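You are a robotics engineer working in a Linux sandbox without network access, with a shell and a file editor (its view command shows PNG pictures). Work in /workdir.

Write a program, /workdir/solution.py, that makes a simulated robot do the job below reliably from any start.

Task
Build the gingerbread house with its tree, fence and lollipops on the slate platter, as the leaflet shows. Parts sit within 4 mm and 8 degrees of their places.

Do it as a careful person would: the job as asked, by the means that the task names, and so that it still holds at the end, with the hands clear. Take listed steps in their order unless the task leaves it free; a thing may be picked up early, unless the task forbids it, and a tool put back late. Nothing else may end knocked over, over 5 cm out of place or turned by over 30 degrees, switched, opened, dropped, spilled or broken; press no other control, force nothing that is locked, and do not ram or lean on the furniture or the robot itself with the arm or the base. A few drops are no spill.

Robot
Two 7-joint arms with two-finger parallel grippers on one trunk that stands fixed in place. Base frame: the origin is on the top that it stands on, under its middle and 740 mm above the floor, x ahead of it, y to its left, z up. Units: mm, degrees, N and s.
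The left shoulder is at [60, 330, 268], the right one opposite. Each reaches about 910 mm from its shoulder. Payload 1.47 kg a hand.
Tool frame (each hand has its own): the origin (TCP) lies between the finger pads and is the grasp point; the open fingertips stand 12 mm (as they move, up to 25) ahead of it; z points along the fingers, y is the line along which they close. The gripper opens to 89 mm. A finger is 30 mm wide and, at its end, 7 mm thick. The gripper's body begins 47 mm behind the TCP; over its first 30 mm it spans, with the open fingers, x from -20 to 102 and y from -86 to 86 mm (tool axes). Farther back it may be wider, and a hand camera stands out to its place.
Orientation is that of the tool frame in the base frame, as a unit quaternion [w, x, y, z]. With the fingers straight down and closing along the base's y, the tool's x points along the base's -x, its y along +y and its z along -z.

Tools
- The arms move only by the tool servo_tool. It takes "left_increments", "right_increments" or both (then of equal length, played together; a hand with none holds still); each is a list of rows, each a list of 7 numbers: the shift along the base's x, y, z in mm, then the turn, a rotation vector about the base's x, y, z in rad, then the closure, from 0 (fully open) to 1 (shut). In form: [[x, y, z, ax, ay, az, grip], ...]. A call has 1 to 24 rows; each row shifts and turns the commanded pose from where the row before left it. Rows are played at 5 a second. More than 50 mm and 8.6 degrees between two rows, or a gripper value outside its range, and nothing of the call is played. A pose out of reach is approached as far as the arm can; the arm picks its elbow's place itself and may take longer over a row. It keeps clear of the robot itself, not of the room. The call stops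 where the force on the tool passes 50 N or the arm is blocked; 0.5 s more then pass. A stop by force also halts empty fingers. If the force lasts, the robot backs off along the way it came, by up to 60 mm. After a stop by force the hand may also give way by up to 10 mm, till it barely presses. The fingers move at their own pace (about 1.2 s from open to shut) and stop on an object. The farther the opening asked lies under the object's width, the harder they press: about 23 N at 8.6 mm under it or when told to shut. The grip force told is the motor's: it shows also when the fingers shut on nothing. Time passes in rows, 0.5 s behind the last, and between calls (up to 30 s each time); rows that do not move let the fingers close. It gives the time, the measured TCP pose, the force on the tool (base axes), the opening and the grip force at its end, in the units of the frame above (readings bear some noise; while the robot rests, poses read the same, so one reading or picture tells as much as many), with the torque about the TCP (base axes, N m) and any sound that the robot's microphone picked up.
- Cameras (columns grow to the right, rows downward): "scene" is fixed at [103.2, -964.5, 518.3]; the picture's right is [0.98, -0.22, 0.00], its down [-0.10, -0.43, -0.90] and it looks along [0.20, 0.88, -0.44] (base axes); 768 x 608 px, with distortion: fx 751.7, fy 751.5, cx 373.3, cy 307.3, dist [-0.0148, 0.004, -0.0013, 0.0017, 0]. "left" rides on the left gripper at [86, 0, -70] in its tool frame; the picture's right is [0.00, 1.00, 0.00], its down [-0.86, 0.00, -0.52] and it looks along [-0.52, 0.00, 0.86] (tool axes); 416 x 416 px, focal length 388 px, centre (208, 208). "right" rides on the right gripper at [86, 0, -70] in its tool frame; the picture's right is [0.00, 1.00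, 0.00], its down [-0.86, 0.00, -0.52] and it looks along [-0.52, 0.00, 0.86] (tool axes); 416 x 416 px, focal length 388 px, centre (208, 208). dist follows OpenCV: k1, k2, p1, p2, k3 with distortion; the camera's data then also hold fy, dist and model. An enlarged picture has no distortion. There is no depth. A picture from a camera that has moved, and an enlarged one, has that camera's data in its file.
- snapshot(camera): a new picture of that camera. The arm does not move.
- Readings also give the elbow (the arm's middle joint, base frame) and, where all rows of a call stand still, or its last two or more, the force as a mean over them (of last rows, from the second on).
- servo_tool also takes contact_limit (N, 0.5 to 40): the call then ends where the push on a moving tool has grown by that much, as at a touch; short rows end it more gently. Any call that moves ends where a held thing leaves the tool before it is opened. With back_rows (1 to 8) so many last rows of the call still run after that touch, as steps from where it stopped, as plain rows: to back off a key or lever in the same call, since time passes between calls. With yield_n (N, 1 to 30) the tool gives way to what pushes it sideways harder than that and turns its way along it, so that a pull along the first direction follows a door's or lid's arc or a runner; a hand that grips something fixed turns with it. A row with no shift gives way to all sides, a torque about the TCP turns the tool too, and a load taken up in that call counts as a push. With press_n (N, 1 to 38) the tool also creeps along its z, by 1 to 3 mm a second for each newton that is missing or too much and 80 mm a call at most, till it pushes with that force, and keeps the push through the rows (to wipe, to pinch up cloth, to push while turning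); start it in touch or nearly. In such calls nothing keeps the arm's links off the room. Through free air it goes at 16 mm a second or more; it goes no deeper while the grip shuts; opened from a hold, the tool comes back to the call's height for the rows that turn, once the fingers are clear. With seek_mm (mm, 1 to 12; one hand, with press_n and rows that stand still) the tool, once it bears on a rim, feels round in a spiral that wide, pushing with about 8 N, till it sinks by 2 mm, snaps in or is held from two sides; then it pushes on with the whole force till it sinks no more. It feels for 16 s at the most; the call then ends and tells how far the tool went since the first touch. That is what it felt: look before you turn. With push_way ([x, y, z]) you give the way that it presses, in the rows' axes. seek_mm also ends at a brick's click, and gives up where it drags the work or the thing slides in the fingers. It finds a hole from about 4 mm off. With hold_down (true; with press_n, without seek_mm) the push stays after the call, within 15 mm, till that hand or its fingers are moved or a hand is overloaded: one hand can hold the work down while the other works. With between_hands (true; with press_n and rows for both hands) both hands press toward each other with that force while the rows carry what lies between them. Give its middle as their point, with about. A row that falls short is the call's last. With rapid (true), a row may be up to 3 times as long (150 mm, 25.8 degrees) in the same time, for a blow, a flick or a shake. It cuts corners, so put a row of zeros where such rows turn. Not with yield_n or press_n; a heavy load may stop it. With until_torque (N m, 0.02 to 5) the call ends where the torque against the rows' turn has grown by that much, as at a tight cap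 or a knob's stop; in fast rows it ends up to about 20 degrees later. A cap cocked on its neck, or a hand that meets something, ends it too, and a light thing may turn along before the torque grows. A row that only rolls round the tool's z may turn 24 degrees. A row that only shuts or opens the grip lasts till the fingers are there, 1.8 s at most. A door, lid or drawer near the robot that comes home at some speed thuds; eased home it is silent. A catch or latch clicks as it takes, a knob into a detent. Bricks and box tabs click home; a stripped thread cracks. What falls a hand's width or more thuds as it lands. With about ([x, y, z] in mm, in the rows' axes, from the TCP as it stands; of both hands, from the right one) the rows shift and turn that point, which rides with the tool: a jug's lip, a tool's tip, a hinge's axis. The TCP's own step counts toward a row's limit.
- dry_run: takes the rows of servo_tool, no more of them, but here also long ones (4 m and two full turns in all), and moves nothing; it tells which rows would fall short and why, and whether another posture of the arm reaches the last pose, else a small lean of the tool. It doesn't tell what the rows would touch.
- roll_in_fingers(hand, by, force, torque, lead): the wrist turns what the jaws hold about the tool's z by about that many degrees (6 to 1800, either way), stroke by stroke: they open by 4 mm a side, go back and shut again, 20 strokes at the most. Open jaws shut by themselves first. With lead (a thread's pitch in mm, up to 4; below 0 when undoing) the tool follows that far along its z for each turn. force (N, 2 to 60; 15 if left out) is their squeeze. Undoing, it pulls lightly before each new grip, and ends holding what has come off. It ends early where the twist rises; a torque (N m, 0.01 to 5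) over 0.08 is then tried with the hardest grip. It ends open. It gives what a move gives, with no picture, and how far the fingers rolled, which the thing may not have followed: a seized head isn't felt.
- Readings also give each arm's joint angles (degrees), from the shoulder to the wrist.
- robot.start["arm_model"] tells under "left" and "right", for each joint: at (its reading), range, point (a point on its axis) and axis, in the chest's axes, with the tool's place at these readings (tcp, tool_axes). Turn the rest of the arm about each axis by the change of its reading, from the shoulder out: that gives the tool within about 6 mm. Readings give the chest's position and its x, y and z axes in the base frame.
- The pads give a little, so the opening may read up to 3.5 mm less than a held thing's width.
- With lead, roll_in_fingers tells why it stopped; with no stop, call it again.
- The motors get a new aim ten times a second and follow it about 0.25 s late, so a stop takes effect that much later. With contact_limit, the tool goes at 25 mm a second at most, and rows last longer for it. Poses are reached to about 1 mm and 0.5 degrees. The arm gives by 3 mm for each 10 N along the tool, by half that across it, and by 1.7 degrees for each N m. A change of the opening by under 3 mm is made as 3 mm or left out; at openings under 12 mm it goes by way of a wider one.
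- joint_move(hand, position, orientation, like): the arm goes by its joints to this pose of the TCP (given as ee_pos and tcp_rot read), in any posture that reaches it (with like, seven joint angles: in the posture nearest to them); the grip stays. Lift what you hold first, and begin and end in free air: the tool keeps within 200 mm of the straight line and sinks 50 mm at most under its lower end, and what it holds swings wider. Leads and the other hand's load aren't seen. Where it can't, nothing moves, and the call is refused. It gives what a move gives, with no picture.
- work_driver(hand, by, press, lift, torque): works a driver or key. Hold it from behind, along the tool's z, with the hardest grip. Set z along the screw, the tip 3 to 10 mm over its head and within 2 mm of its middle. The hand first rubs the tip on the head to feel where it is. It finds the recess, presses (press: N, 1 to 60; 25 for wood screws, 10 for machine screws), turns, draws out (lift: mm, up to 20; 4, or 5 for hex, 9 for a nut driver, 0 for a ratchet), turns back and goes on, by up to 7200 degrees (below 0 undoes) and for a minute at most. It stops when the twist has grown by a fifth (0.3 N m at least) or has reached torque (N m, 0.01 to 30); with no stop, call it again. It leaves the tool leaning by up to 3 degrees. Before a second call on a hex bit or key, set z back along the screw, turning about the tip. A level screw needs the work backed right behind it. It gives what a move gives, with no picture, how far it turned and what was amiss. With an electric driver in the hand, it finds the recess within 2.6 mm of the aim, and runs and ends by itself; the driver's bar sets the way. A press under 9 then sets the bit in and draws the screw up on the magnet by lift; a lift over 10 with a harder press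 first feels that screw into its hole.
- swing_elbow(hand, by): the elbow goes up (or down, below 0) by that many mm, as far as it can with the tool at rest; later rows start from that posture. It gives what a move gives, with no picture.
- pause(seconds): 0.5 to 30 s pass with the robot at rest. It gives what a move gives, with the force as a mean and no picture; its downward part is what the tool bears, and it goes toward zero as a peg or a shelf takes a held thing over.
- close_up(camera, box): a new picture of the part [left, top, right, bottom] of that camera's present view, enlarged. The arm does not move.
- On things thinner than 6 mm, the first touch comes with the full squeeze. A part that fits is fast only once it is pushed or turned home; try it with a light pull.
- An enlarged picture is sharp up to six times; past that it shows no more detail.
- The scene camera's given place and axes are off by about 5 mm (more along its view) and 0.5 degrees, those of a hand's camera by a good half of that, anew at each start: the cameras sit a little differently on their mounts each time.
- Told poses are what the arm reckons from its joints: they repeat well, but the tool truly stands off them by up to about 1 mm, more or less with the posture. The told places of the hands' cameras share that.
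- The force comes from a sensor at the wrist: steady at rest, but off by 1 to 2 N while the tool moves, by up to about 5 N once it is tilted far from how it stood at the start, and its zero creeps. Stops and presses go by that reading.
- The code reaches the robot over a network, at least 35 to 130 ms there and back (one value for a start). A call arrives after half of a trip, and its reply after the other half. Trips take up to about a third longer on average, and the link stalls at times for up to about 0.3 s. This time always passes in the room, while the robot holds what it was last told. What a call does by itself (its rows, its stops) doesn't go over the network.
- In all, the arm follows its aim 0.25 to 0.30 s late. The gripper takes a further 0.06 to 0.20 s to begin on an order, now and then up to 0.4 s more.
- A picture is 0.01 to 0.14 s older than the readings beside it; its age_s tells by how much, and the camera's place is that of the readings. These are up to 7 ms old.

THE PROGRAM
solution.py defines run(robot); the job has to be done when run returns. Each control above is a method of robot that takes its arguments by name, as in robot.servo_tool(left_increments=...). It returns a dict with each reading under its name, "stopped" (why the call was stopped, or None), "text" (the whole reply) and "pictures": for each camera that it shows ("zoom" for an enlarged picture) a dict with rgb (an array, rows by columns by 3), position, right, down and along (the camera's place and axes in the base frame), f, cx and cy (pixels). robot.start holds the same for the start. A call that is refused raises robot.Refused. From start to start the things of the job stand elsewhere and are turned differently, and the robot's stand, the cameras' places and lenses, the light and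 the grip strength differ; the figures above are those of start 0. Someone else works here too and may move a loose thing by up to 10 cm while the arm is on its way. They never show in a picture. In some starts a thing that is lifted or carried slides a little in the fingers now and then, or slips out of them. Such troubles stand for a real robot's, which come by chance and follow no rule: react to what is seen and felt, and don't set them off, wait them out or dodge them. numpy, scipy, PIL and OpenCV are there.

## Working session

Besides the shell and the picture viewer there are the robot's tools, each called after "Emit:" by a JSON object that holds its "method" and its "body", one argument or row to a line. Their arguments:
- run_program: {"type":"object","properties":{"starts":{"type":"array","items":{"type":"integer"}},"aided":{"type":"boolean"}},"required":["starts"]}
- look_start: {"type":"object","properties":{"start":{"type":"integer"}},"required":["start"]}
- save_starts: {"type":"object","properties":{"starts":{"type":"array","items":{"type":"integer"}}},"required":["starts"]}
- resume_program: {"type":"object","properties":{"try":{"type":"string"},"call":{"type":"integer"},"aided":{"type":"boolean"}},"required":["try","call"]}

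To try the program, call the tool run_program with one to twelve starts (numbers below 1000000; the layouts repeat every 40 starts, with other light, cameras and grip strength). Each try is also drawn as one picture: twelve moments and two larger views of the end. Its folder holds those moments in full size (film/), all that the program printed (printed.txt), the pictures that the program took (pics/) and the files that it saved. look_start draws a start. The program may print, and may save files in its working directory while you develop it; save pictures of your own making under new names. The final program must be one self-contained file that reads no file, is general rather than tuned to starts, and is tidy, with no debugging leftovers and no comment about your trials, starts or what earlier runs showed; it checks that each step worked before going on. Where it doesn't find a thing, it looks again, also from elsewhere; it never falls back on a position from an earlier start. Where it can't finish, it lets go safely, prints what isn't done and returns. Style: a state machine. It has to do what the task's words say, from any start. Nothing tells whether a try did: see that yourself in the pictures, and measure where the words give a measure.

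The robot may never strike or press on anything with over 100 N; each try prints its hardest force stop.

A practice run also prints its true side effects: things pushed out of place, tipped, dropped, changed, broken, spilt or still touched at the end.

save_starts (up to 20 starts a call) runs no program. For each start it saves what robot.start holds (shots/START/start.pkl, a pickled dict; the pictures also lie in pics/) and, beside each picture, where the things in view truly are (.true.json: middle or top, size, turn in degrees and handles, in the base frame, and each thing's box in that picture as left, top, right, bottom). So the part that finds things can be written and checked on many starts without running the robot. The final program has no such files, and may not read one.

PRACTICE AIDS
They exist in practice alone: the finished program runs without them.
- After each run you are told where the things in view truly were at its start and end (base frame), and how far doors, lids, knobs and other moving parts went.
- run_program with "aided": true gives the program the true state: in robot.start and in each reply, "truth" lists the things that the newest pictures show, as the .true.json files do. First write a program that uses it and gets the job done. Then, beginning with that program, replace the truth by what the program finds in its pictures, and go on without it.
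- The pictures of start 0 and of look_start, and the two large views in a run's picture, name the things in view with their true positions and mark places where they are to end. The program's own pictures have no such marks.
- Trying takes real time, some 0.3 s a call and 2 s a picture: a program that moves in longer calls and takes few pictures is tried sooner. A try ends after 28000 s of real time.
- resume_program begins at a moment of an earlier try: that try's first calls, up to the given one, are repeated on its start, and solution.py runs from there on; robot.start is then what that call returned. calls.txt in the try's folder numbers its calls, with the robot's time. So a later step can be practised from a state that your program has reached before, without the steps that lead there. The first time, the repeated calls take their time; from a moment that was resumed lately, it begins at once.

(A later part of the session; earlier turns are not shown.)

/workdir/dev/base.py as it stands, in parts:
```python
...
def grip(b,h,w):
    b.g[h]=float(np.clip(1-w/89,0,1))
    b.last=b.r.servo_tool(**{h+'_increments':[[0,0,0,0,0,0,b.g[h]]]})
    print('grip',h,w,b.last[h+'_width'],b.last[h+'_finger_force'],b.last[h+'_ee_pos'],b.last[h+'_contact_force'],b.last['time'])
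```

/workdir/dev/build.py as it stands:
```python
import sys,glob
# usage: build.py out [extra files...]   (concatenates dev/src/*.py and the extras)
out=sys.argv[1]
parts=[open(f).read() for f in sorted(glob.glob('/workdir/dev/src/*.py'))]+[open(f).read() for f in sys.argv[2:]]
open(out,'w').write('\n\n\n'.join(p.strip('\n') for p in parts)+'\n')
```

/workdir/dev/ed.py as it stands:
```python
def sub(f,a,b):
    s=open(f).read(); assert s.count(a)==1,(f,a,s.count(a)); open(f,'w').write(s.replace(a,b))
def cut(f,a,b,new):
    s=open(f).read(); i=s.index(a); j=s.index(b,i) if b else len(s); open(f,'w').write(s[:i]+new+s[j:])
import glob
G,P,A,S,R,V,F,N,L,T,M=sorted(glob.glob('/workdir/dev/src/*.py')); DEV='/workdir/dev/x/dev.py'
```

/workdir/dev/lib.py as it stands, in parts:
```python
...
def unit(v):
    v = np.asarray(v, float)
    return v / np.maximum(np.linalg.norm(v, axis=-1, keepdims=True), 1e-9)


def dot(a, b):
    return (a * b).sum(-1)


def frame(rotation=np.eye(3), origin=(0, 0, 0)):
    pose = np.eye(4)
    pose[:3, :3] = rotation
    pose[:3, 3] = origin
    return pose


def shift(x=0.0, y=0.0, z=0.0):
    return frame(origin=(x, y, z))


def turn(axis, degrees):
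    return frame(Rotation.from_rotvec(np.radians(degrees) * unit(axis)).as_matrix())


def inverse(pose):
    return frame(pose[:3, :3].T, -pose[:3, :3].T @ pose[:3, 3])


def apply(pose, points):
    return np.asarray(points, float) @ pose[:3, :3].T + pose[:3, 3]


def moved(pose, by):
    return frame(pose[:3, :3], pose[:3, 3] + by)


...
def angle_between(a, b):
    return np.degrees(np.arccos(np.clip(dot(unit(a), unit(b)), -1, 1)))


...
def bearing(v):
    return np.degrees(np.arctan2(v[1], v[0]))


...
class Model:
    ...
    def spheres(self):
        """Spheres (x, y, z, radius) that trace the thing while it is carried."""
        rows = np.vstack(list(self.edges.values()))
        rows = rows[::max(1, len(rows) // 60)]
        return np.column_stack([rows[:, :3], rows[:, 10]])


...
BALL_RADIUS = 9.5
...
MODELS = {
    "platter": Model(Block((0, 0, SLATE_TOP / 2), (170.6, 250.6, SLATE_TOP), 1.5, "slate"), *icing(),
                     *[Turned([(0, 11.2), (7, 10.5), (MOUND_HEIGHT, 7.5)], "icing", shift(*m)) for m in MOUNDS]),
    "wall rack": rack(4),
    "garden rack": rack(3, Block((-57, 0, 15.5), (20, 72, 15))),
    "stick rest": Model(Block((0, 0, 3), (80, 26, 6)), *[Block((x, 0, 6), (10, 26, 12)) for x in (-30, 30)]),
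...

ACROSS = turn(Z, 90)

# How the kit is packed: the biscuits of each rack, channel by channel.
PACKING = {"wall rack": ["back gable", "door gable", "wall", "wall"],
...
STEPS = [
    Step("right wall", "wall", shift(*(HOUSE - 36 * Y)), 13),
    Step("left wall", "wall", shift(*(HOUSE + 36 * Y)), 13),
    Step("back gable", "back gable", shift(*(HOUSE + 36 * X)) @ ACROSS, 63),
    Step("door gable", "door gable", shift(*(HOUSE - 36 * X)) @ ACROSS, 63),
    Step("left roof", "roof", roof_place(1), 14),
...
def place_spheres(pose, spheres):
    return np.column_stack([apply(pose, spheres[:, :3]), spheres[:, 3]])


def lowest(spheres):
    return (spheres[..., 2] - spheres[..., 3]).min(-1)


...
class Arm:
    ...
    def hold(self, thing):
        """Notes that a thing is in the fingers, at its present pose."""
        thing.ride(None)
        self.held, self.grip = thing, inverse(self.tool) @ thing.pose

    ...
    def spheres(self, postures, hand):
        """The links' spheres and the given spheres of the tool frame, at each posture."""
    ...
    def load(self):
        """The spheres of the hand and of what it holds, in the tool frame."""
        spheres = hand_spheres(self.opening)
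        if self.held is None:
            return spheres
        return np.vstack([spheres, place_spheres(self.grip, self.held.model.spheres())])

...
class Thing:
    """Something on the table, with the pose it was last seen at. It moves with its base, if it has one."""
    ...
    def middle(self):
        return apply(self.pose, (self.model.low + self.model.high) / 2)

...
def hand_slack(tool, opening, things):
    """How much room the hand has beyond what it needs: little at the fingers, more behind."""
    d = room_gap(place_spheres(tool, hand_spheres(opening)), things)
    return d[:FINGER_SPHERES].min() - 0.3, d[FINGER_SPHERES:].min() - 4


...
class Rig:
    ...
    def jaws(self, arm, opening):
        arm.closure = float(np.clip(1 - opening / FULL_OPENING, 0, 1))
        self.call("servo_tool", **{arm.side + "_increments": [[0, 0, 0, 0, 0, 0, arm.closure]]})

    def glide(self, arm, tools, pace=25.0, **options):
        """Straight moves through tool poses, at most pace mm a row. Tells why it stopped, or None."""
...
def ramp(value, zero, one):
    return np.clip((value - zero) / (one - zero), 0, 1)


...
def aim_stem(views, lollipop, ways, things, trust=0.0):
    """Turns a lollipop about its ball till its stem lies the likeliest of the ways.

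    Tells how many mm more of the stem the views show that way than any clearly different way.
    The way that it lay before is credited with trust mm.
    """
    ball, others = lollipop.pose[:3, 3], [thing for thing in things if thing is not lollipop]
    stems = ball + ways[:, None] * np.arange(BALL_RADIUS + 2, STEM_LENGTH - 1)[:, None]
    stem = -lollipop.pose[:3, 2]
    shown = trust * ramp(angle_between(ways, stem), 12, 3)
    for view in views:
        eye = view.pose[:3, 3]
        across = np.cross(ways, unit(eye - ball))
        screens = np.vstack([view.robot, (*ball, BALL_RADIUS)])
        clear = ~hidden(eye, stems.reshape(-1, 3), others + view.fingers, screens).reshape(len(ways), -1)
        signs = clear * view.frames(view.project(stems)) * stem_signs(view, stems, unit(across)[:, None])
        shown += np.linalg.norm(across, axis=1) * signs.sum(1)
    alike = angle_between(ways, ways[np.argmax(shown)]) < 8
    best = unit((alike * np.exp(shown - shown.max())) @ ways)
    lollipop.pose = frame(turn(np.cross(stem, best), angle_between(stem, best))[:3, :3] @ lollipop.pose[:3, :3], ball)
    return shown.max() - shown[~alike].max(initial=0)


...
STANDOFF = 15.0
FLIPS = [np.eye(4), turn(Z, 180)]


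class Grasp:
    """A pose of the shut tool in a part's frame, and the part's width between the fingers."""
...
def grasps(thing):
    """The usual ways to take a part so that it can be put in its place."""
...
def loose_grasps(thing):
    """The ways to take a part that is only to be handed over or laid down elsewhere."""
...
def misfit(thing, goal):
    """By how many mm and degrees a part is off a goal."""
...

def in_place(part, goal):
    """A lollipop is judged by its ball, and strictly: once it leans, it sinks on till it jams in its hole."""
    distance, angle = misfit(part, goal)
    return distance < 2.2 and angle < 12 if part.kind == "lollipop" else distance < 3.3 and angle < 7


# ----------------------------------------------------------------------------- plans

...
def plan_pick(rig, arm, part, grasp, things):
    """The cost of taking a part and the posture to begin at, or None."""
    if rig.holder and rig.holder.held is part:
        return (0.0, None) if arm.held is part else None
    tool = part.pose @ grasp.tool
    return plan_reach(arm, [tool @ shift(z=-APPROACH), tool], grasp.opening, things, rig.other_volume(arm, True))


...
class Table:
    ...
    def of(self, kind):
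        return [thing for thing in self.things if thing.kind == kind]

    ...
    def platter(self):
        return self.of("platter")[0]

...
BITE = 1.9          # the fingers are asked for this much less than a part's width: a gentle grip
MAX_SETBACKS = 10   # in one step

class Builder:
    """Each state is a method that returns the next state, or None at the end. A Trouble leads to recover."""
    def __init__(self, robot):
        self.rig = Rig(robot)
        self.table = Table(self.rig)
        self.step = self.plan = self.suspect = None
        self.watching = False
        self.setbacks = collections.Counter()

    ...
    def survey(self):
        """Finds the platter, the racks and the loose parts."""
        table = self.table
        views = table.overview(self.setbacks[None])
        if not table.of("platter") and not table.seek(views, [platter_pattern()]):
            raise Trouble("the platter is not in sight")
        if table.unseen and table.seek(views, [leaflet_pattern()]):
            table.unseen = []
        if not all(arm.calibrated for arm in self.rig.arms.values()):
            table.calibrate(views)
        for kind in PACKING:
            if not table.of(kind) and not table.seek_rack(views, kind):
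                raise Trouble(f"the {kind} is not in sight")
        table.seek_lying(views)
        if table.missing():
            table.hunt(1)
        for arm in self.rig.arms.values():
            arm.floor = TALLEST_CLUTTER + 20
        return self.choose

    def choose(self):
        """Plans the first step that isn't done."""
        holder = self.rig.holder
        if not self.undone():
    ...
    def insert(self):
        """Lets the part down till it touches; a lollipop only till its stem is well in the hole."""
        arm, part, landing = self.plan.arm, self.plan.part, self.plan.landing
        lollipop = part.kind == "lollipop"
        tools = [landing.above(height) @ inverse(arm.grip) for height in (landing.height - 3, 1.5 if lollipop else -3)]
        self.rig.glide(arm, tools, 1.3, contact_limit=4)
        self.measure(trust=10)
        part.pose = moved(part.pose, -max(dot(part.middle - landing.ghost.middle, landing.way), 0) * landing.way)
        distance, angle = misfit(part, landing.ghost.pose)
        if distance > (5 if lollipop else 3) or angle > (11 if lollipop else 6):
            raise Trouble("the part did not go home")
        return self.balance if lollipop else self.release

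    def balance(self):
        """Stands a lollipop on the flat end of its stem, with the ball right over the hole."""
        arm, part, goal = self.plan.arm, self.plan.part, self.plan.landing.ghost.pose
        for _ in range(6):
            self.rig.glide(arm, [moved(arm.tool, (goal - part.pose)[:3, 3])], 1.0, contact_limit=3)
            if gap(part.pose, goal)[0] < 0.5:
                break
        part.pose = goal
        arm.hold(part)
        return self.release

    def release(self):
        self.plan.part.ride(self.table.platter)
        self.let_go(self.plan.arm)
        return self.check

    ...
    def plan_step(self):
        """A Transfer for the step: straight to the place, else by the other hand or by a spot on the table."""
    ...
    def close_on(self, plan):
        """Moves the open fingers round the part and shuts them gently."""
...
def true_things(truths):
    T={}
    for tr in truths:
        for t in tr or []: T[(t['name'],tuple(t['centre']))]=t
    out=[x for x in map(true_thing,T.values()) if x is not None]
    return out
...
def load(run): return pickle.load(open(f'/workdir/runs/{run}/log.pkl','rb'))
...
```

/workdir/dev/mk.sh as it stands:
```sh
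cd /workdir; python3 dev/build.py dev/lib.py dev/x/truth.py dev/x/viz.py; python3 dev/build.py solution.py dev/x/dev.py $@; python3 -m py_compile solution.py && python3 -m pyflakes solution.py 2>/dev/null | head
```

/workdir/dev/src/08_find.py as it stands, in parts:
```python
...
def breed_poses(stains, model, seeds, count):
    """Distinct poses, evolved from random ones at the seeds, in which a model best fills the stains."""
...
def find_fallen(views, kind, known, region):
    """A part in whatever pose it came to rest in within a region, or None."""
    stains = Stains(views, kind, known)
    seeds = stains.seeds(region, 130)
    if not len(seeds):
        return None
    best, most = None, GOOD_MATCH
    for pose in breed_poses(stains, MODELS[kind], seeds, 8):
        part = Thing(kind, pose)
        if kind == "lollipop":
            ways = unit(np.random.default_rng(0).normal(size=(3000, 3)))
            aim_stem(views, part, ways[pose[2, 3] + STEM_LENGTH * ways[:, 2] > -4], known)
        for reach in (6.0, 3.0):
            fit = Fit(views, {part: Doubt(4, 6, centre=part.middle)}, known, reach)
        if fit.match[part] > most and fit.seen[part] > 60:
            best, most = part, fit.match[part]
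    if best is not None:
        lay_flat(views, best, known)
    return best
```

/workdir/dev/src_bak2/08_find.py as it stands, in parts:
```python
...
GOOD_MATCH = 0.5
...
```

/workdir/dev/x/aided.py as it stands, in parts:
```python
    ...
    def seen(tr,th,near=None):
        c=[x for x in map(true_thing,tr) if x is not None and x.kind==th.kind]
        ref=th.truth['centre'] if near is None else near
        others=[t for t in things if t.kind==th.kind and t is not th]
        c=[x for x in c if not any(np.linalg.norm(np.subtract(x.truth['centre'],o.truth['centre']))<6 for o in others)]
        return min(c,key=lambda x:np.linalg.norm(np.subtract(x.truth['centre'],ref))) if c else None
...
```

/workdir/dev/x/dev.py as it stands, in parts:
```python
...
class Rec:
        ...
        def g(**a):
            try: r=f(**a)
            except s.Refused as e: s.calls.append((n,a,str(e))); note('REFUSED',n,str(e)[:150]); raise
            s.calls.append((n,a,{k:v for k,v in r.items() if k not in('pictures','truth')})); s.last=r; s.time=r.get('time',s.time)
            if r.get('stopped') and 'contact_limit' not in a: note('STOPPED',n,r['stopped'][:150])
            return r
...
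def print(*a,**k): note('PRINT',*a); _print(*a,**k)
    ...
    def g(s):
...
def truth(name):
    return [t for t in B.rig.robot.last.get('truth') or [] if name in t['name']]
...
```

View /workdir/dev/m1.png

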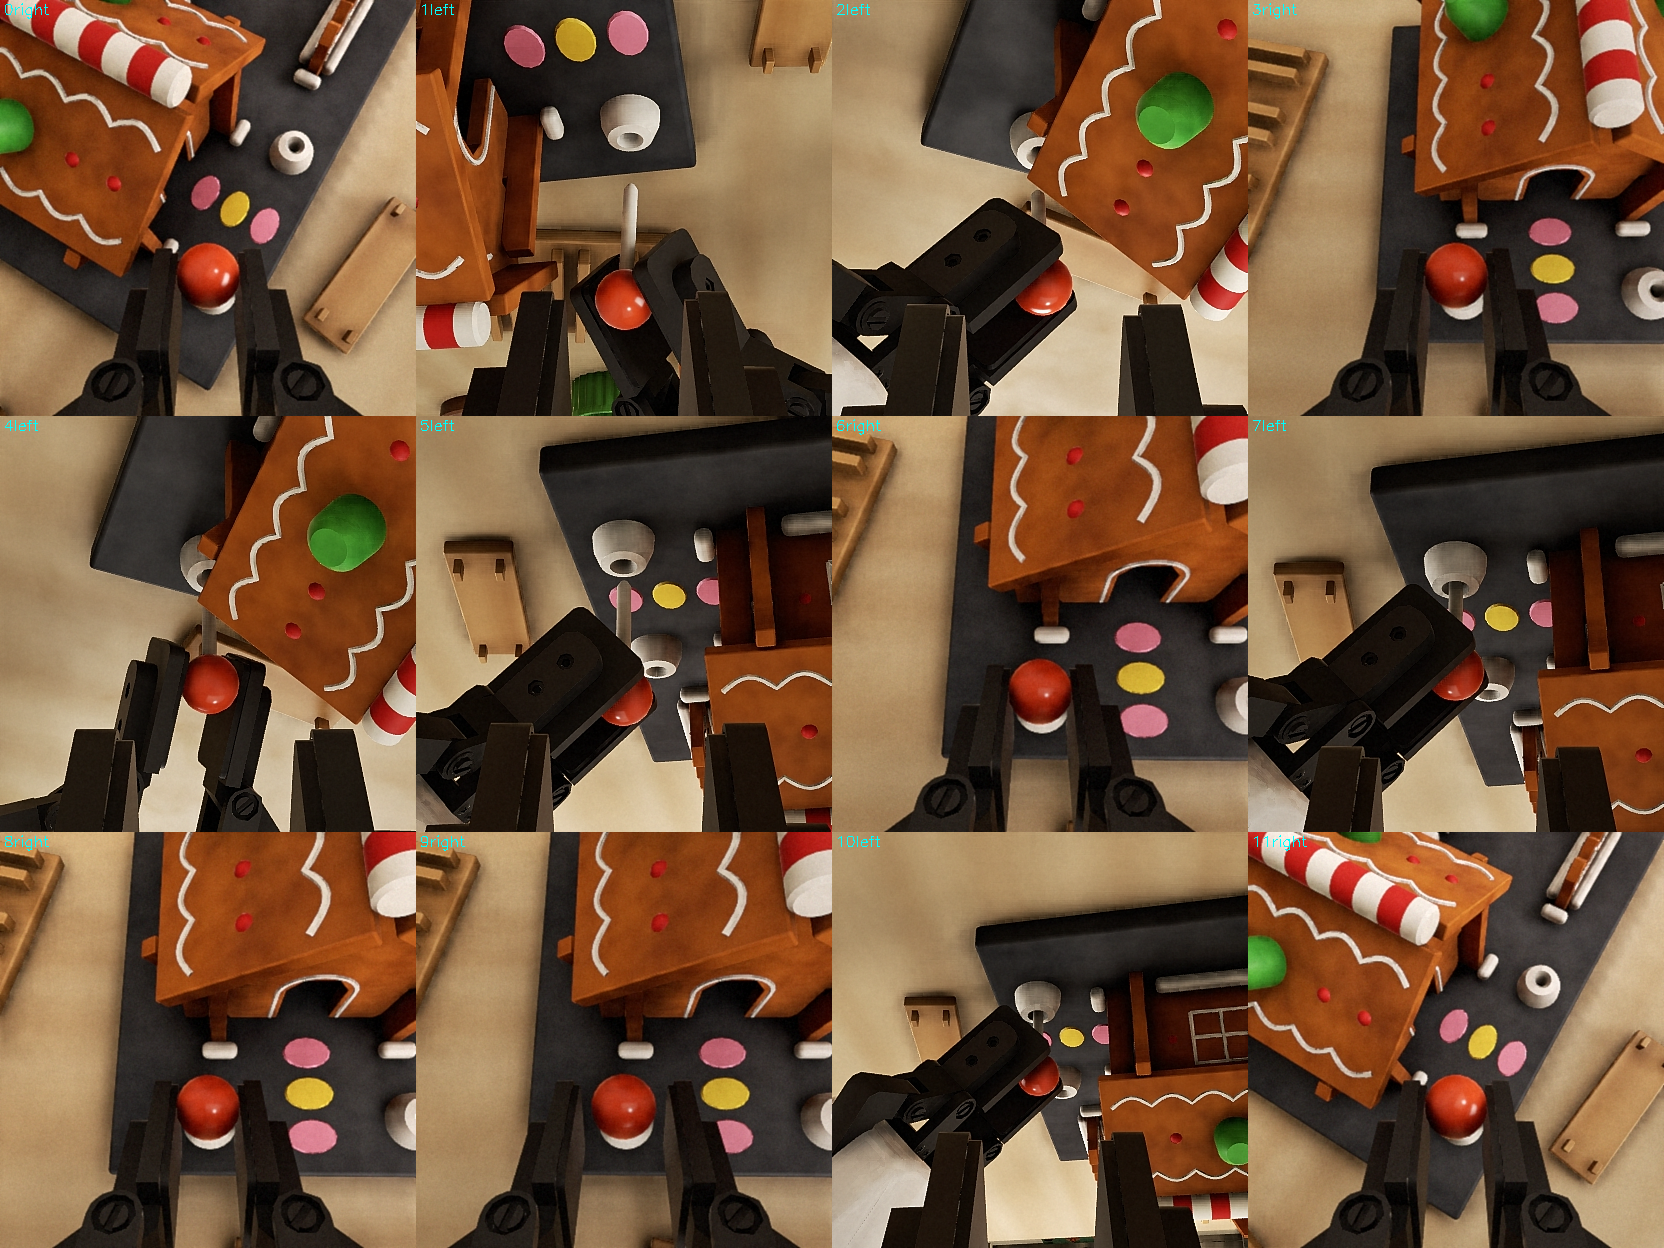

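```bash
cd /workdir/dev; cat > e3.py <<'E'
from ed import *
sub(F,"ramp(angle_between(ways, stem), 12, 3)","ramp(angle_between(ways, stem), 9, 3)")
sub(M,"MAX_SETBACKS = 10 ","RIM_OFFSET = 2.2    # how far off its hole's axis a lollipop's ball is when the stem just leans on the rim\nMAX_SETBACKS = 10 ")
sub(M,"return self.balance if lollipop else self.release","return self.prop if lollipop else self.release")
cut(M,'    def balance(self):','    def release(self):','''    def prop(self):
        """Rests a lollipop's stem against the rim of its hole: let go upright, it would topple and skid askew."""
        arm, part, goal = self.plan.arm, self.plan.part, self.plan.landing.ghost.pose
        side = unit(arm.tool[:3, 1] * (X + Y))
        side *= -1 if dot(side, (part.pose - goal)[:3, 3]) > 0 else 1
        for offset in (0.7 * side + 0.3 * Z, RIM_OFFSET * side - 0.2 * Z):
            for _ in range(4):
                way = (moved(goal, offset) - part.pose)[:3, 3]
                if dot(way, side) < 0.4 and np.linalg.norm(np.cross(way, side)) < 0.9:
                    break
                self.rig.glide(arm, [moved(arm.tool, way)], 0.7)
        self.plan.grasp = Grasp(inverse(frame(arm.tool[:3, :3].T @ goal[:3, :3], arm.grip[:3, 3])), 2 * BALL_RADIUS, 0, 10)
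        part.pose = goal
        return self.release

    def regrip(self):
        """Takes a lollipop that has skidded askew by its ball again, where it stands."""
        arm, part = self.plan.arm, self.plan.part
        part.pose = frame(self.plan.landing.ghost.pose[:3, :3], part.pose[:3, 3])
        self.rig.jaws(arm, self.plan.grasp.opening)
        self.close_on(self.plan)
        centred = dot(inverse(self.plan.grasp.tool)[:3, 3] - apply(inverse(arm.tool), part.pose[:3, 3]), Y)
        part.pose = moved(part.pose, centred * arm.tool[:3, 1])
        arm.hold(part)
        self.regrips += 1
        return self.prop

''')
sub(M,'''                return self.choose
            if azimuth is not None:''','''                return self.choose
            askew = part.kind == "lollipop" and fit.match[part] > GOOD_MATCH and misfit(part, self.goal(self.step))[0] < 8
            if askew and len(views) == 2 and self.regrips < 5:
                return self.regrip
            if azimuth is not None:''')
sub(M,'''        self.watching = False
        self.setbacks''','''        self.watching, self.regrips = False, 0
        self.setbacks''')
sub(M,'''        self.watching = False
        if self.plan.then''','''        self.watching, self.regrips = False, 0
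        if self.plan.then''')
cut(L,'def in_place(','# ----------------------------------------------------------------------------- plans','''def in_place(part, goal):
    """A lollipop's ball tells its lean better than the thin stem does."""
    distance, angle = misfit(part, goal)
    return distance < 3.3 and angle < (12 if part.kind == "lollipop" else 7)


''')
# fallen roof
sub(N,'''    for pose in breed_poses(stains, MODELS[kind], seeds, 8):
        part = Thing(kind, pose)
''','''    poses = breed_poses(stains, MODELS[kind], seeds, 8)
    if kind == "roof":
        poses = [pose @ flip for pose in poses[:5] for flip in FLIPS]
    for pose in poses:
        part = Thing(kind, pose)
''')
sub(N,"if fit.match[part] > most and fit.seen[part] > 60:","if fit.match[part] > most and fit.seen[part] > 60 and lowest(place_spheres(part.pose, part.model.spheres())) > -3:")
sub(L,"FLIPS = [np.eye(4), turn(Z, 180)]\n","")
sub(P,"ACROSS = turn(Z, 90)\n","ACROSS = turn(Z, 90)\nFLIPS = [np.eye(4), turn(Z, 180)]\n")
E
python3 e3.py; sed -n 1,119p src/08_find.py; cat feas3.py; cat feas.py
```

```text
# ----------------------------------------------------------------------------- finding things

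TABLE = ((-20, -720), (680, 420))
FLAT = turn(X, 90)
LEAFLET_LEAN = 36.0


class Pattern:
    """A thing in one stance, with what rides on it, to be sought at any spot and heading.

    members: (kind, pose) pairs, the thing first; mark: a point of it that shows the colour;
    width: how coarsely its outline is probed; circle: after how many degrees it repeats.
    """

    def __init__(self, members, colour, mark, width=3.0, circle=360, doubt=RESTING):
        self.members, self.colour, self.width, self.doubt = members, colour, width, doubt
        self.mark = np.array(mark, float)
        probes = {}
        for kind, pose in members:
            for shade, edges in MODELS[kind].edges.items():
                points, normals = outline(edges, pose, 1e5 * (pose[:3, 1] if shade == "biscuit" else Z))
                depth = 2.2 if shade == "white" else width
                pairs = np.stack([points - depth * normals, points + width * normals], axis=1)
                probes[shade] = [*probes.get(shade, []), *(pairs - self.mark * (X + Y))]
        self.probes = {shade: np.array(pairs)[np.linspace(0, len(pairs) - 1, 60).astype(int)]
                       for shade, pairs in probes.items() if shade != "icing"}
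        radius = max(np.linalg.norm(pairs[..., :2], axis=-1).max() for pairs in self.probes.values())
        self.headings = np.linspace(0, circle, int(np.radians(circle) * radius / (1.6 * width)), endpoint=False)

    def pose(self, spot, degrees):
        return shift(*spot) @ turn(Z, degrees) @ shift(*-self.mark[:2]) @ self.members[0][1]

    def settle(self, views, pose, known):
        """The match and the members, fitted from a first guess at the thing's pose."""
        things = [Thing(self.members[0][0], pose)]
        things += [Thing(kind, pose @ place, things[0]) for kind, place in self.members[1:]]
        views = [view for view in views if view.frames(view.project(pose[:3, 3]), -120)]
        play = ARM_PLAY if all(view.arm.calibrated for view in views) else MOUNT_PLAY
        match = Fit(views, {things[0]: self.doubt}, known + things, 1.7 * self.width, play).match[things[0]]
        if len(things) > 1:
            fit = Fit(views, dict.fromkeys(things[1:], Doubt((1, 1, 0.2), 0.3)), known + things, 2.0, play)
            match = (match + np.mean(list(fit.match.values()))) / 2
        return match, things


def shades_at(view, points):
    """The shades that a view shows at points, and which of the points it frames."""
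    pixels = view.project(points)
    column, row = np.moveaxis(np.clip(pixels + 0.5, 0, PICTURE_SIZE - 1).astype(int), -1, 0)
    return view.shades[:, row, column], view.frames(pixels)


def marked_spots(views, pattern, region, known):
    """The spots of a grid that show the pattern's colour where no known thing accounts for it."""
    grid = np.mgrid[tuple(slice(low, high, pattern.width) for low, high in zip(*region))].reshape(2, -1).T
    points = np.column_stack([grid, np.full(len(grid), pattern.mark[2])])
    votes, chances = np.zeros((2, len(grid)))
    for view in views:
        shade, framed = shades_at(view, points)
        shown = framed & (boundary(pattern.colour, shade, view.table) > 0.3)
        marks, eye = np.flatnonzero(shown), view.pose[:3, 3]
        alike = [thing for thing in known if pattern.colour in thing.model.edges or thing.kind == "leaflet"]
        taken = strikes(np.tile(eye, (len(marks), 1)), unit(points[marks] - eye), np.full(len(marks), 2e3), alike)
        votes[marks[~taken]] += 1
        chances += framed
    return grid[(votes > 0) & (votes >= chances / 3)]


def guesses(views, pattern, region, known, count):
    """The likeliest distinct (score, pose) guesses for a pattern."""
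    spots = marked_spots(views, pattern, region, known)
    spot, turning = np.divmod(np.arange(len(spots) * len(pattern.headings)), len(pattern.headings))
    turns = spin(Z, np.radians(pattern.headings))
    for stride, kept in ((12, 20000), (5, 2500), (1, 2500)):
        scores = np.zeros(len(spot))
        for colour, pairs in pattern.probes.items():
            turned = np.einsum("hij,pkj->hpki", turns, pairs[::stride]).astype(np.float32)
            total, framed = np.zeros((2, len(spot)))
            for view in views:
                rows = np.flatnonzero(view.frames(view.project(np.insert(spots, 2, 0, axis=1)), -60)[spot])
                for part in np.array_split(rows, len(rows) // 20000 + 1):
                    shade, seen = shades_at(view, turned[turning[part]] + np.insert(spots[spot[part]], 2, 0, axis=1)[:, None, None])
                    inner, outer, seen = shade[..., 0], shade[..., 1], seen.all(-1)
                    total[part] += (seen * (boundary(colour, inner, outer) + boundary(colour, inner, view.table))).mean(1)
                    framed[part] += seen.mean(1)
            scores += total / (2 * framed + 0.5) / len(pattern.probes)
        best = np.argsort(-scores)[:kept]
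        spot, turning, scores = spot[best], turning[best], scores[best]
    found = []
    while len(spot) and len(found) < count:
        found.append((scores[0], pattern.pose(spots[spot[0]], pattern.headings[turning[0]])))
        apart = np.linalg.norm(spots[spot] - spots[spot[0]], axis=1) > 4 * pattern.width
        apart |= np.cos(np.radians(pattern.headings[turning] - pattern.headings[turning[0]])) < 0.95
        spot, turning, scores = spot[apart], turning[apart], scores[apart]
    return found


def find(views, patterns, known, region=TABLE, tries=4):
    """The things of the pattern that fits the views best, or None."""
    options = [(score, pattern, pose) for pattern in patterns
               for score, pose in guesses(views, pattern, region, known, tries)]
    options.sort(key=lambda option: -option[0])
    fitted = [pattern.settle(views, pose, known) for _, pattern, pose in options[:tries]]
    return max([(GOOD_MATCH, None), *fitted], key=lambda result: result[0])[1]


def platter_pattern():
    return Pattern([("platter", np.eye(4))], "slate", (0, -35, SLATE_TOP), 8.0)


def leaflet_pattern():
    return Pattern([("leaflet", turn(Y, LEAFLET_LEAN))], "paper", (7, 0, 10), 8.0)


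def rack_pattern(kind, riders):
    return Pattern([(kind, np.eye(4)), *riders], "wood", (0, 0, RACK_FLOOR), 4.0)


def lying(kind):
from feas import *
for n,name in [(4,'right lollipop'),(12,'right lollipop'),(13,'right lollipop'),(15,'forked tree'),(16,'right lollipop'),(18,'candy stick'),(18,'right lollipop'),(19,'right lollipop'),(21,'left lollipop'),(22,'candy stick'),(25,'right lollipop'),(28,'right lollipop'),(29,'right lollipop')]:
  rig,things=layout(n); P=[t for t in things if t.kind=='platter'][0]
  for st in STEPS:
    c=[t for t in things if t.kind==st.kind and t.step is None]; G=P.pose@st.pose
    if st.name==name or st.kind=='lollipop': break
    if c: c[0].pose=G; c[0].step=st
  st=[s for s in STEPS if s.name==name][0]; G=P.pose@st.pose
  for th in c:
    gs=loose_grasps(th); sl=np.array([hand_slack(th.pose@g.tool,g.opening,things) for g in gs])
    ok={s:sum(plan_pick(rig,a,th.pose,g,things) is not None for g in gs) for s,a in rig.arms.items()}
    pl={s:sum(plan_place(rig,a,g,Landing(st.kind,G@l,st.height),[t for t in things if t is not th]) is not None for g in grasps(th)[:6] for l in likenesses(st.kind)[::2]) for s,a in rig.arms.items()}
    print(n,name,'P',P.pose[:2,3].round(),'at',th.pose[:3,3].round(),th.pose[:3,2].round(1),'free',(sl.min(1)>=0).sum(),'/',len(gs),'best',sl[sl.min(1).argmax()].round(1),'picks',ok,'places',pl,'spots',len(spots(things,P)))
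from lib import *
import json
def layout(n):
    D=dict(start=pickle.load(open(f'../shots/{n}/start.pkl','rb')))
    tr=[json.load(open(f)) for f in glob.glob(f'../shots/{n}/**/*.true.json',recursive=True)]
    tr=[t['things'] if isinstance(t,dict) else t for t in tr]
    for f in glob.glob(f'../runs/008_start{n}/log.pkl'): tr+=[l['truth'] for l in pickle.load(open(f,'rb'))['log']]
    things=fixtures()+true_things(tr)
    for t in list(things):
        if t.kind=='candy stick': things.append(Thing("stick rest", shift(*t.pose[:2, 3]) @ turn(Z, bearing(t.pose[:3, 2]))))
    return mkrig(D),things
def spots(things,P):
    S=np.mgrid[150:560:20,-580:200:20].reshape(2,-1).T; c=np.insert(S,2,30,axis=1)
    room=np.min([t.distance(c) for t in things],axis=0); merit=np.minimum(room,110)-0.1*np.linalg.norm(c-P.middle,axis=1); ch=[]
    for i in np.argsort(-merit):
        if room[i]>60 and S[i][1]<P.middle[1]+300 and all(np.linalg.norm(S[i]-s)>70 for s in ch): ch.append(S[i])
    return ch[:5]
if __name__=='__main__':
 for n in map(int,sys.argv[1:]):
  rig,things=layout(n)
  P=[t for t in things if t.kind=='platter'][0]
  out=[];t0=time.time()
  for st in STEPS:
    c=[t for t in things if t.kind==st.kind and t.step is None]; G=P.pose@st.pose
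    if not c: out.append('-'); things.append(Thing(st.kind,G)); things[-1].step=st; continue
    Ls=[Landing(st.kind,G@s,st.height) for s in likenesses(st.kind)]
    p=min(filter(None,[plan_transfer(rig,th,grasps(th),Ls,things) for th in c]),key=lambda p:p.cost,default=None); tag=''
    if p is None: p=plan_relay(rig,c[0],spots(things,P),Ls,things); tag='R'
    th=p.part if p else c[0]
    out.append('NONE%s'%th.pose[:2,3].round() if p is None else '%s%s%.1f'%(tag,p.arm.side[0],p.cost))
    th.pose=G; th.step=st
  print('%-3d'%n,*out,'%.0fs'%(time.time()-t0),flush=True)
```

```bash
cd /workdir/dev; sh mk.sh; cat x/truth.py | head -60; cat > feas.py <<'E'
from lib import *
import json
def builder(n):
    class R: start=pickle.load(open(f'../shots/{n}/start.pkl','rb'))
    tr=[json.load(open(f)) for f in glob.glob(f'../shots/{n}/**/*.true.json',recursive=True)]
    tr=[t['things'] if isinstance(t,dict) else t for t in tr]
    for f in glob.glob(f'../runs/008_start{n}/log.pkl'): tr+=[l['truth'] for l in pickle.load(open(f,'rb'))['log']]
    B=Builder(R); T=B.table; T.unseen=[]; T.things+=true_things(tr)
    for t in T.of('candy stick'): T.things.append(Thing("stick rest", shift(*t.pose[:2, 3]) @ turn(Z, bearing(t.pose[:3, 2]))))
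    S=np.mgrid[150:560:20,-580:200:20].reshape(2,-1).T; c=np.insert(S,2,5,axis=1)
    T.bare_spots=S[(np.min([t.distance(c) for t in T.things],axis=0)>50)&(S[:,1]<T.platter.middle[1]+300)]
    for a in B.rig.arms.values(): a.floor=66
    return B
def upto(B,name):
    for st in STEPS:
        if st.name==name: B.step=st; return st
        c=[t for t in B.table.of(st.kind) if t.step is None]
        if c: c[0].pose=B.goal(st); c[0].step=st
if __name__=='__main__':
 for n in map(int,sys.argv[1:]):
  B=builder(n); things=B.table.things; out=[];t0=time.time()
  for st in STEPS:
    c=[t for t in things if t.kind==st.kind and t.step is None]; G=B.goal(st); B.step=st
    if not c: out.append('-'); things.append(Thing(st.kind,G)); things[-1].step=st; continue
    p=B.plan_step(); th=p.part if p else c[0]
    out.append('NONE%s'%th.pose[:2,3].round() if p is None else '%s%s%.1f'%('H' if p.then else '' if p.landing.ghost.base else 'R',p.arm.side[0],p.cost))
    th.pose=G; th.step=st
  print('%-3d'%n,*out,'%.0fs'%(time.time()-t0),flush=True)
E
ls ../shots | tr '\n' ' '; export OMP_NUM_THREADS=1; (timeout 560 python3 feas.py $(seq 0 2 29) > f0.txt 2>&1 &) ; timeout 560 python3 feas.py $(seq 1 2 29) > f1.txt 2>&1; sleep 5; sort -n f0.txt f1.txt
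```

```text
KINDS={'slate platter':'platter','gingerbread side wall':'wall','gingerbread door gable':'door gable','gingerbread back gable':'back gable','gingerbread roof panel':'roof','striped candy stick':'candy stick','forked tree biscuit':'forked tree','pointed tree biscuit':'pointed tree','fence biscuit':'fence','orange lollipop':'lollipop','gingerbread leaflet':'leaflet','wall biscuit holder':'wall rack','garden biscuit holder':'garden rack'}
def true_thing(t):
    k=KINDS.get(t['name'])
    if k is None: return None
    c=np.array(t['centre'],float); yaw=t['yaw']
    if k in('platter','wall rack','garden rack'): pose=shift(c[0],c[1],0)@turn(Z,yaw+90)
    elif k=='leaflet': pose=shift(c[0],c[1],0)@turn(Z,yaw+90)@shift(-96)@turn(Y,36)
    elif k=='roof': pose=shift(c[0],c[1],3)@turn(Z,yaw+90)@turn(X,90)
    elif k=='candy stick': pose=z_along(heading(yaw+90),c)
    elif k=='lollipop':
        h=heading(yaw-90); s=np.clip((9.5-c[2])/16.5,-.99,.99) if c[2]>7 else np.sin(np.radians(10))
        pose=z_along(h*np.sqrt(1-s*s)+s*Z,[*(c+16.5*h)[:2],9.5])
    else: pose=shift(c[0],c[1],round(t['foot_top_z'][0]))@turn(Z,yaw)
    th=Thing(k,pose); th.truth=t
    return th
def true_things(truths):
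    T={}
    for tr in truths:
        for t in tr or []: T[(t['name'],tuple(t['centre']))]=t
    out=[x for x in map(true_thing,T.values()) if x is not None]
    return out
def fixtures():
    return [Thing('trunk',np.eye(4)),Thing('arm foot',shift(60,330,0)),Thing('arm foot',shift(60,-330,0))]
def way_of(kind,goal):
    return -goal[:3,1] if kind=='roof' else -Z
def restore(D,i):
    l=D['log'][i]
    class R: start=D['start']
    rig=Rig(R)
    things=[]
    for k,p,pl in l.get('things',[]):
        t=Thing('wall rack' if k=='rack' else k,p); t.place=pl; things.append(t)
    for s,a in rig.arms.items():
        a.tool,a.joints,a.opening=l['tools'][s],l['joints'][s],l['openings'][s]
        if 'held' in l and l['held'][s][0] is not None: a.held,a.grip=things[l['held'][s][0]],l['held'][s][1]
    return rig,things,l
0 1 10 11 12 13 14 15 16 17 18 19 2 20 21 22 23 24 25 26 27 28 29 3 4 5 6 7 8 9 0   l0.5 l1.9 l0.3 l0.3 r1.7 l3.3 l0.0 r1.3 r1.2 r0.6 r1.7 l2.2 6s
1   l0.4 l1.8 l0.3 l0.3 r2.1 l5.5 l0.0 r1.1 r1.2 r0.6 r1.9 r2.2 6s
2   l0.5 l1.8 l0.3 l0.3 r1.8 r4.0 l0.1 l1.0 r0.7 l0.3 l2.8 Rr2.6 27s
3   l0.4 r1.8 l0.3 l0.3 r0.5 l2.1 l0.2 r1.1 r0.7 r0.6 l1.7 Rr3.4 27s
4   l0.4 l1.8 l0.3 r0.3 l2.2 - l0.0 r1.1 r1.1 r0.6 r1.6 Rr3.7 25s
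5   l0.4 r1.8 l0.3 l0.3 r0.7 l2.9 l0.0 r1.1 r1.1 r0.6 r1.6 r2.3 6s
6   l0.4 l1.9 l0.3 l0.3 r2.2 l2.7 l0.0 r1.0 r0.7 r0.6 r1.8 Rr2.0 28s
7   l0.5 l1.8 l0.3 l0.3 r0.7 l2.9 l0.0 r1.1 r0.7 r0.6 r1.8 r6.0 5s
8   l0.5 l1.8 l0.3 l0.3 r0.5 l0.7 l0.0 r1.0 r0.7 l0.2 l2.5 r2.6 5s
9   l0.4 l1.8 l0.3 r0.3 r0.5 l4.1 l0.4 r1.0 r0.7 l0.2 r2.2 l3.2 7s
10  r0.5 l1.8 r0.3 r0.3 l0.7 r2.2 l1.5 r1.1 r0.7 r0.4 r1.8 r3.2 7s
11  l0.5 l1.8 l0.3 l0.3 r0.6 l2.6 l0.2 r1.1 r0.7 r0.6 r1.7 r3.7 5s
12  r0.4 l1.8 r0.3 l0.3 r1.1 r3.3 l2.3 r1.1 r0.7 r0.5 r2.2 r4.2 6s
13  l0.5 l1.9 l0.3 l0.3 r0.8 r4.2 l0.0 r1.1 r0.7 r0.6 Rl2.2 Rr3.8 67s
14  r0.5 l1.8 r0.3 r0.3 l1.1 r2.2 l2.4 r1.5 r0.7 r0.4 r2.5 Rr2.8 32s
15  l0.4 l1.8 l0.3 l0.3 l1.0 l3.5 - l1.6 l2.6 l8.3 r1.6 r2.5 10s
16  l0.4 r1.8 l0.3 l0.3 r0.6 l2.7 l0.0 r1.0 r2.0 r0.6 Rr2.2 NONE[ 115. -245.] 70s
17  l0.4 l1.8 l0.3 r0.3 r0.6 l3.8 l0.1 r1.1 r0.7 r0.6 r1.6 r2.6 6s
18  r0.4 l1.8 r0.3 l0.3 l1.0 r1.9 l5.4 r1.0 r0.7 r0.5 r2.7 Rr4.3 21s
19  l0.4 l1.8 r0.3 l0.3 r2.3 l5.2 l0.2 r1.1 r0.7 r0.6 r2.8 NONE[ 383. -303.] 26s
20  l0.4 r1.8 l0.3 l0.3 r0.5 l1.7 l0.0 r1.1 r0.8 r0.6 r1.6 Rl2.7 26s
21  r0.4 l1.8 r0.3 l0.3 l1.3 r1.8 l1.4 r1.0 r0.7 r0.4 Rr2.5 NONE[ 137. -434.] 60s
22  r0.4 l1.8 r0.3 l0.3 r1.0 r3.1 NONE[ 201. -340.] r1.1 r0.7 r0.6 r1.8 r3.2 10s
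23  r0.6 r1.9 r0.3 r0.3 r1.1 r1.9 r2.8 r1.1 r0.7 r0.5 r1.9 Rr2.7 20s
24  l0.4 l1.8 l0.3 l0.3 r0.5 l1.8 l0.0 r1.0 r0.7 l0.2 r2.8 Rl2.1 27s
25  l0.4 l1.8 l0.3 l0.3 r2.1 l2.5 r0.5 r1.1 r0.7 r0.6 r1.9 Rr5.3 25s
26  l0.4 l1.8 l0.3 l0.3 r1.3 l1.8 l0.0 r1.0 r0.7 l0.2 r2.0 r2.6 6s
27  l0.4 l1.8 l0.3 l0.3 r0.6 l3.3 l0.0 r1.1 r0.7 r0.6 r1.6 r2.6 6s
29  l0.4 l1.8 l0.3 l0.3 r2.1 l3.5 l0.1 r1.1 r0.7 l0.2 r2.0 NONE[ 71. -20.] 27s
```

```bash
cd /workdir/dev; cat > feas3.py <<'E'
from feas import *
np.set_printoptions(precision=1,suppress=True,linewidth=200)
for n,name in [(16,'right lollipop'),(19,'right lollipop'),(21,'right lollipop'),(22,'candy stick'),(28,'right lollipop'),(29,'right lollipop'),(2,'right lollipop'),(3,'right lollipop'),(6,'right lollipop'),(20,'right lollipop')]:
  B=builder(n); rig=B.rig; things=B.table.things; st=upto(B,name); G=B.goal(st)
  for th in B.table.of(st.kind):
    if th.step: continue
    print(n,name,'P',B.table.platter.pose[:2,3].round(),'at',th.pose[:3,3].round(),th.pose[:3,2],th.truth['yaw'],th.truth['tilt'])
    for tag,gs in (('usual',grasps(th)),('loose',loose_grasps(th)[::3])):
        sl=np.array([hand_slack(th.pose@g.tool,g.opening,things) for g in gs]); free=[g for g,s in zip(gs,sl) if s.min()>=0]
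        ok={s:sum(plan_pick(rig,a,th,g,things) is not None for g in free) for s,a in rig.arms.items()}
        print('    ',tag,'free',len(free),'/',len(gs),'best',sl[sl.min(1).argmax()],'picks',ok)
    print('     near',[(t.kind,round(float(t.distance(th.pose[None,:3,3])[0]))) for t in things if t is not th and t.distance(th.pose[None,:3,3])[0]<70])
E
OMP_NUM_THREADS=1 python3 feas3.py
```

```text
16 right lollipop P [ 362. -122.] at [ 115. -245.   10.] [-0.7  0.7  0.2] -138.0 80
     usual free 9 / 10 best [ 4.4 25.8] picks {'left': 0, 'right': 0}
     loose free 68 / 336 best [ 3.5 24.9] picks {'left': 0, 'right': 0}
     near [('arm foot', 37)]
19 right lollipop P [341. -68.] at [ 186. -190.   10.] [ 0.5 -0.8  0.2] 32.0 80
     usual free 9 / 10 best [ 4.4 26. ] picks {'left': 6, 'right': 3}
     loose free 70 / 336 best [ 3.5 24.9] picks {'left': 58, 'right': 7}
     near [('platter', 58)]
21 right lollipop P [ 393. -308.] at [ 254. -399.   10.] [-1.  -0.3  0.2] -75.0 80
     usual free 9 / 10 best [ 4.4 27.8] picks {'left': 0, 'right': 0}
     loose free 66 / 336 best [ 3.5 25.4] picks {'left': 0, 'right': 8}
     near [('platter', 61)]
22 candy stick P [ 361. -311.] at [ 201. -340.   12.] [0.1 1.  0. ] -8.0 0
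     usual free 10 / 18 best [ 3.2 29.5] picks {'left': 0, 'right': 0}
     loose free 17 / 26 best [ 3.7 28.5] picks {'left': 2, 'right': 5}
     near [('stick rest', 6)]
28 right lollipop P [ 373. -305.] at [ 555. -584.   10.] [-0.9  0.4  0.2] -115.0 80
     usual free 9 / 10 best [ 4.4 27.8] picks {'left': 0, 'right': 9}
     loose free 71 / 336 best [ 3.5 24.9] picks {'left': 0, 'right': 69}
     near []
29 right lollipop P [341. -68.] at [ 71. -20.  10.] [ 0.4 -0.9  0.2] 22.0 80
     usual free 0 / 10 best [-3.3 10.7] picks {'left': 0, 'right': 0}
     loose free 0 / 336 best [-1.2 -2.7] picks {'left': 0, 'right': 0}
     near [('trunk', 26)]
2 right lollipop P [310. -47.] at [426. -86.  10.] [ 0.2 -1.   0.2] 12.0 80
     usual free 8 / 10 best [ 4.4 10.1] picks {'left': 5, 'right': 8}
     loose free 38 / 336 best [ 3.5 17.9] picks {'left': 38, 'right': 38}
     near [('platter', 32), ('wall', 66), ('back gable', 68), ('pointed tree', 67), ('leaflet', 54)]
3 right lollipop P [ 404. -117.] at [ 223. -368.   10.] [-0.9 -0.4  0.2] -64.0 80
     usual free 9 / 10 best [ 4.4 27.8] picks {'left': 0, 'right': 0}
     loose free 72 / 336 best [ 3.5 24.9] picks {'left': 7, 'right': 6}
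     near [('garden rack', 67)]
6 right lollipop P [ 368. -122.] at [ 239. -387.   10.] [ 1.  -0.2  0.2] 78.0 80
     usual free 8 / 10 best [ 4.4 21.5] picks {'left': 0, 'right': 6}
     loose free 68 / 336 best [ 3.5 24.9] picks {'left': 0, 'right': 14}
     near [('garden rack', 49)]
20 right lollipop P [ 370. -110.] at [ 502. -107.   10.] [1.  0.2 0.2] 100.0 80
     usual free 3 / 10 best [3.9 4.7] picks {'left': 3, 'right': 3}
     loose free 42 / 336 best [ 3.5 13. ] picks {'left': 42, 'right': 42}
     near [('platter', 47), ('wall', 65), ('leaflet', 52)]
```

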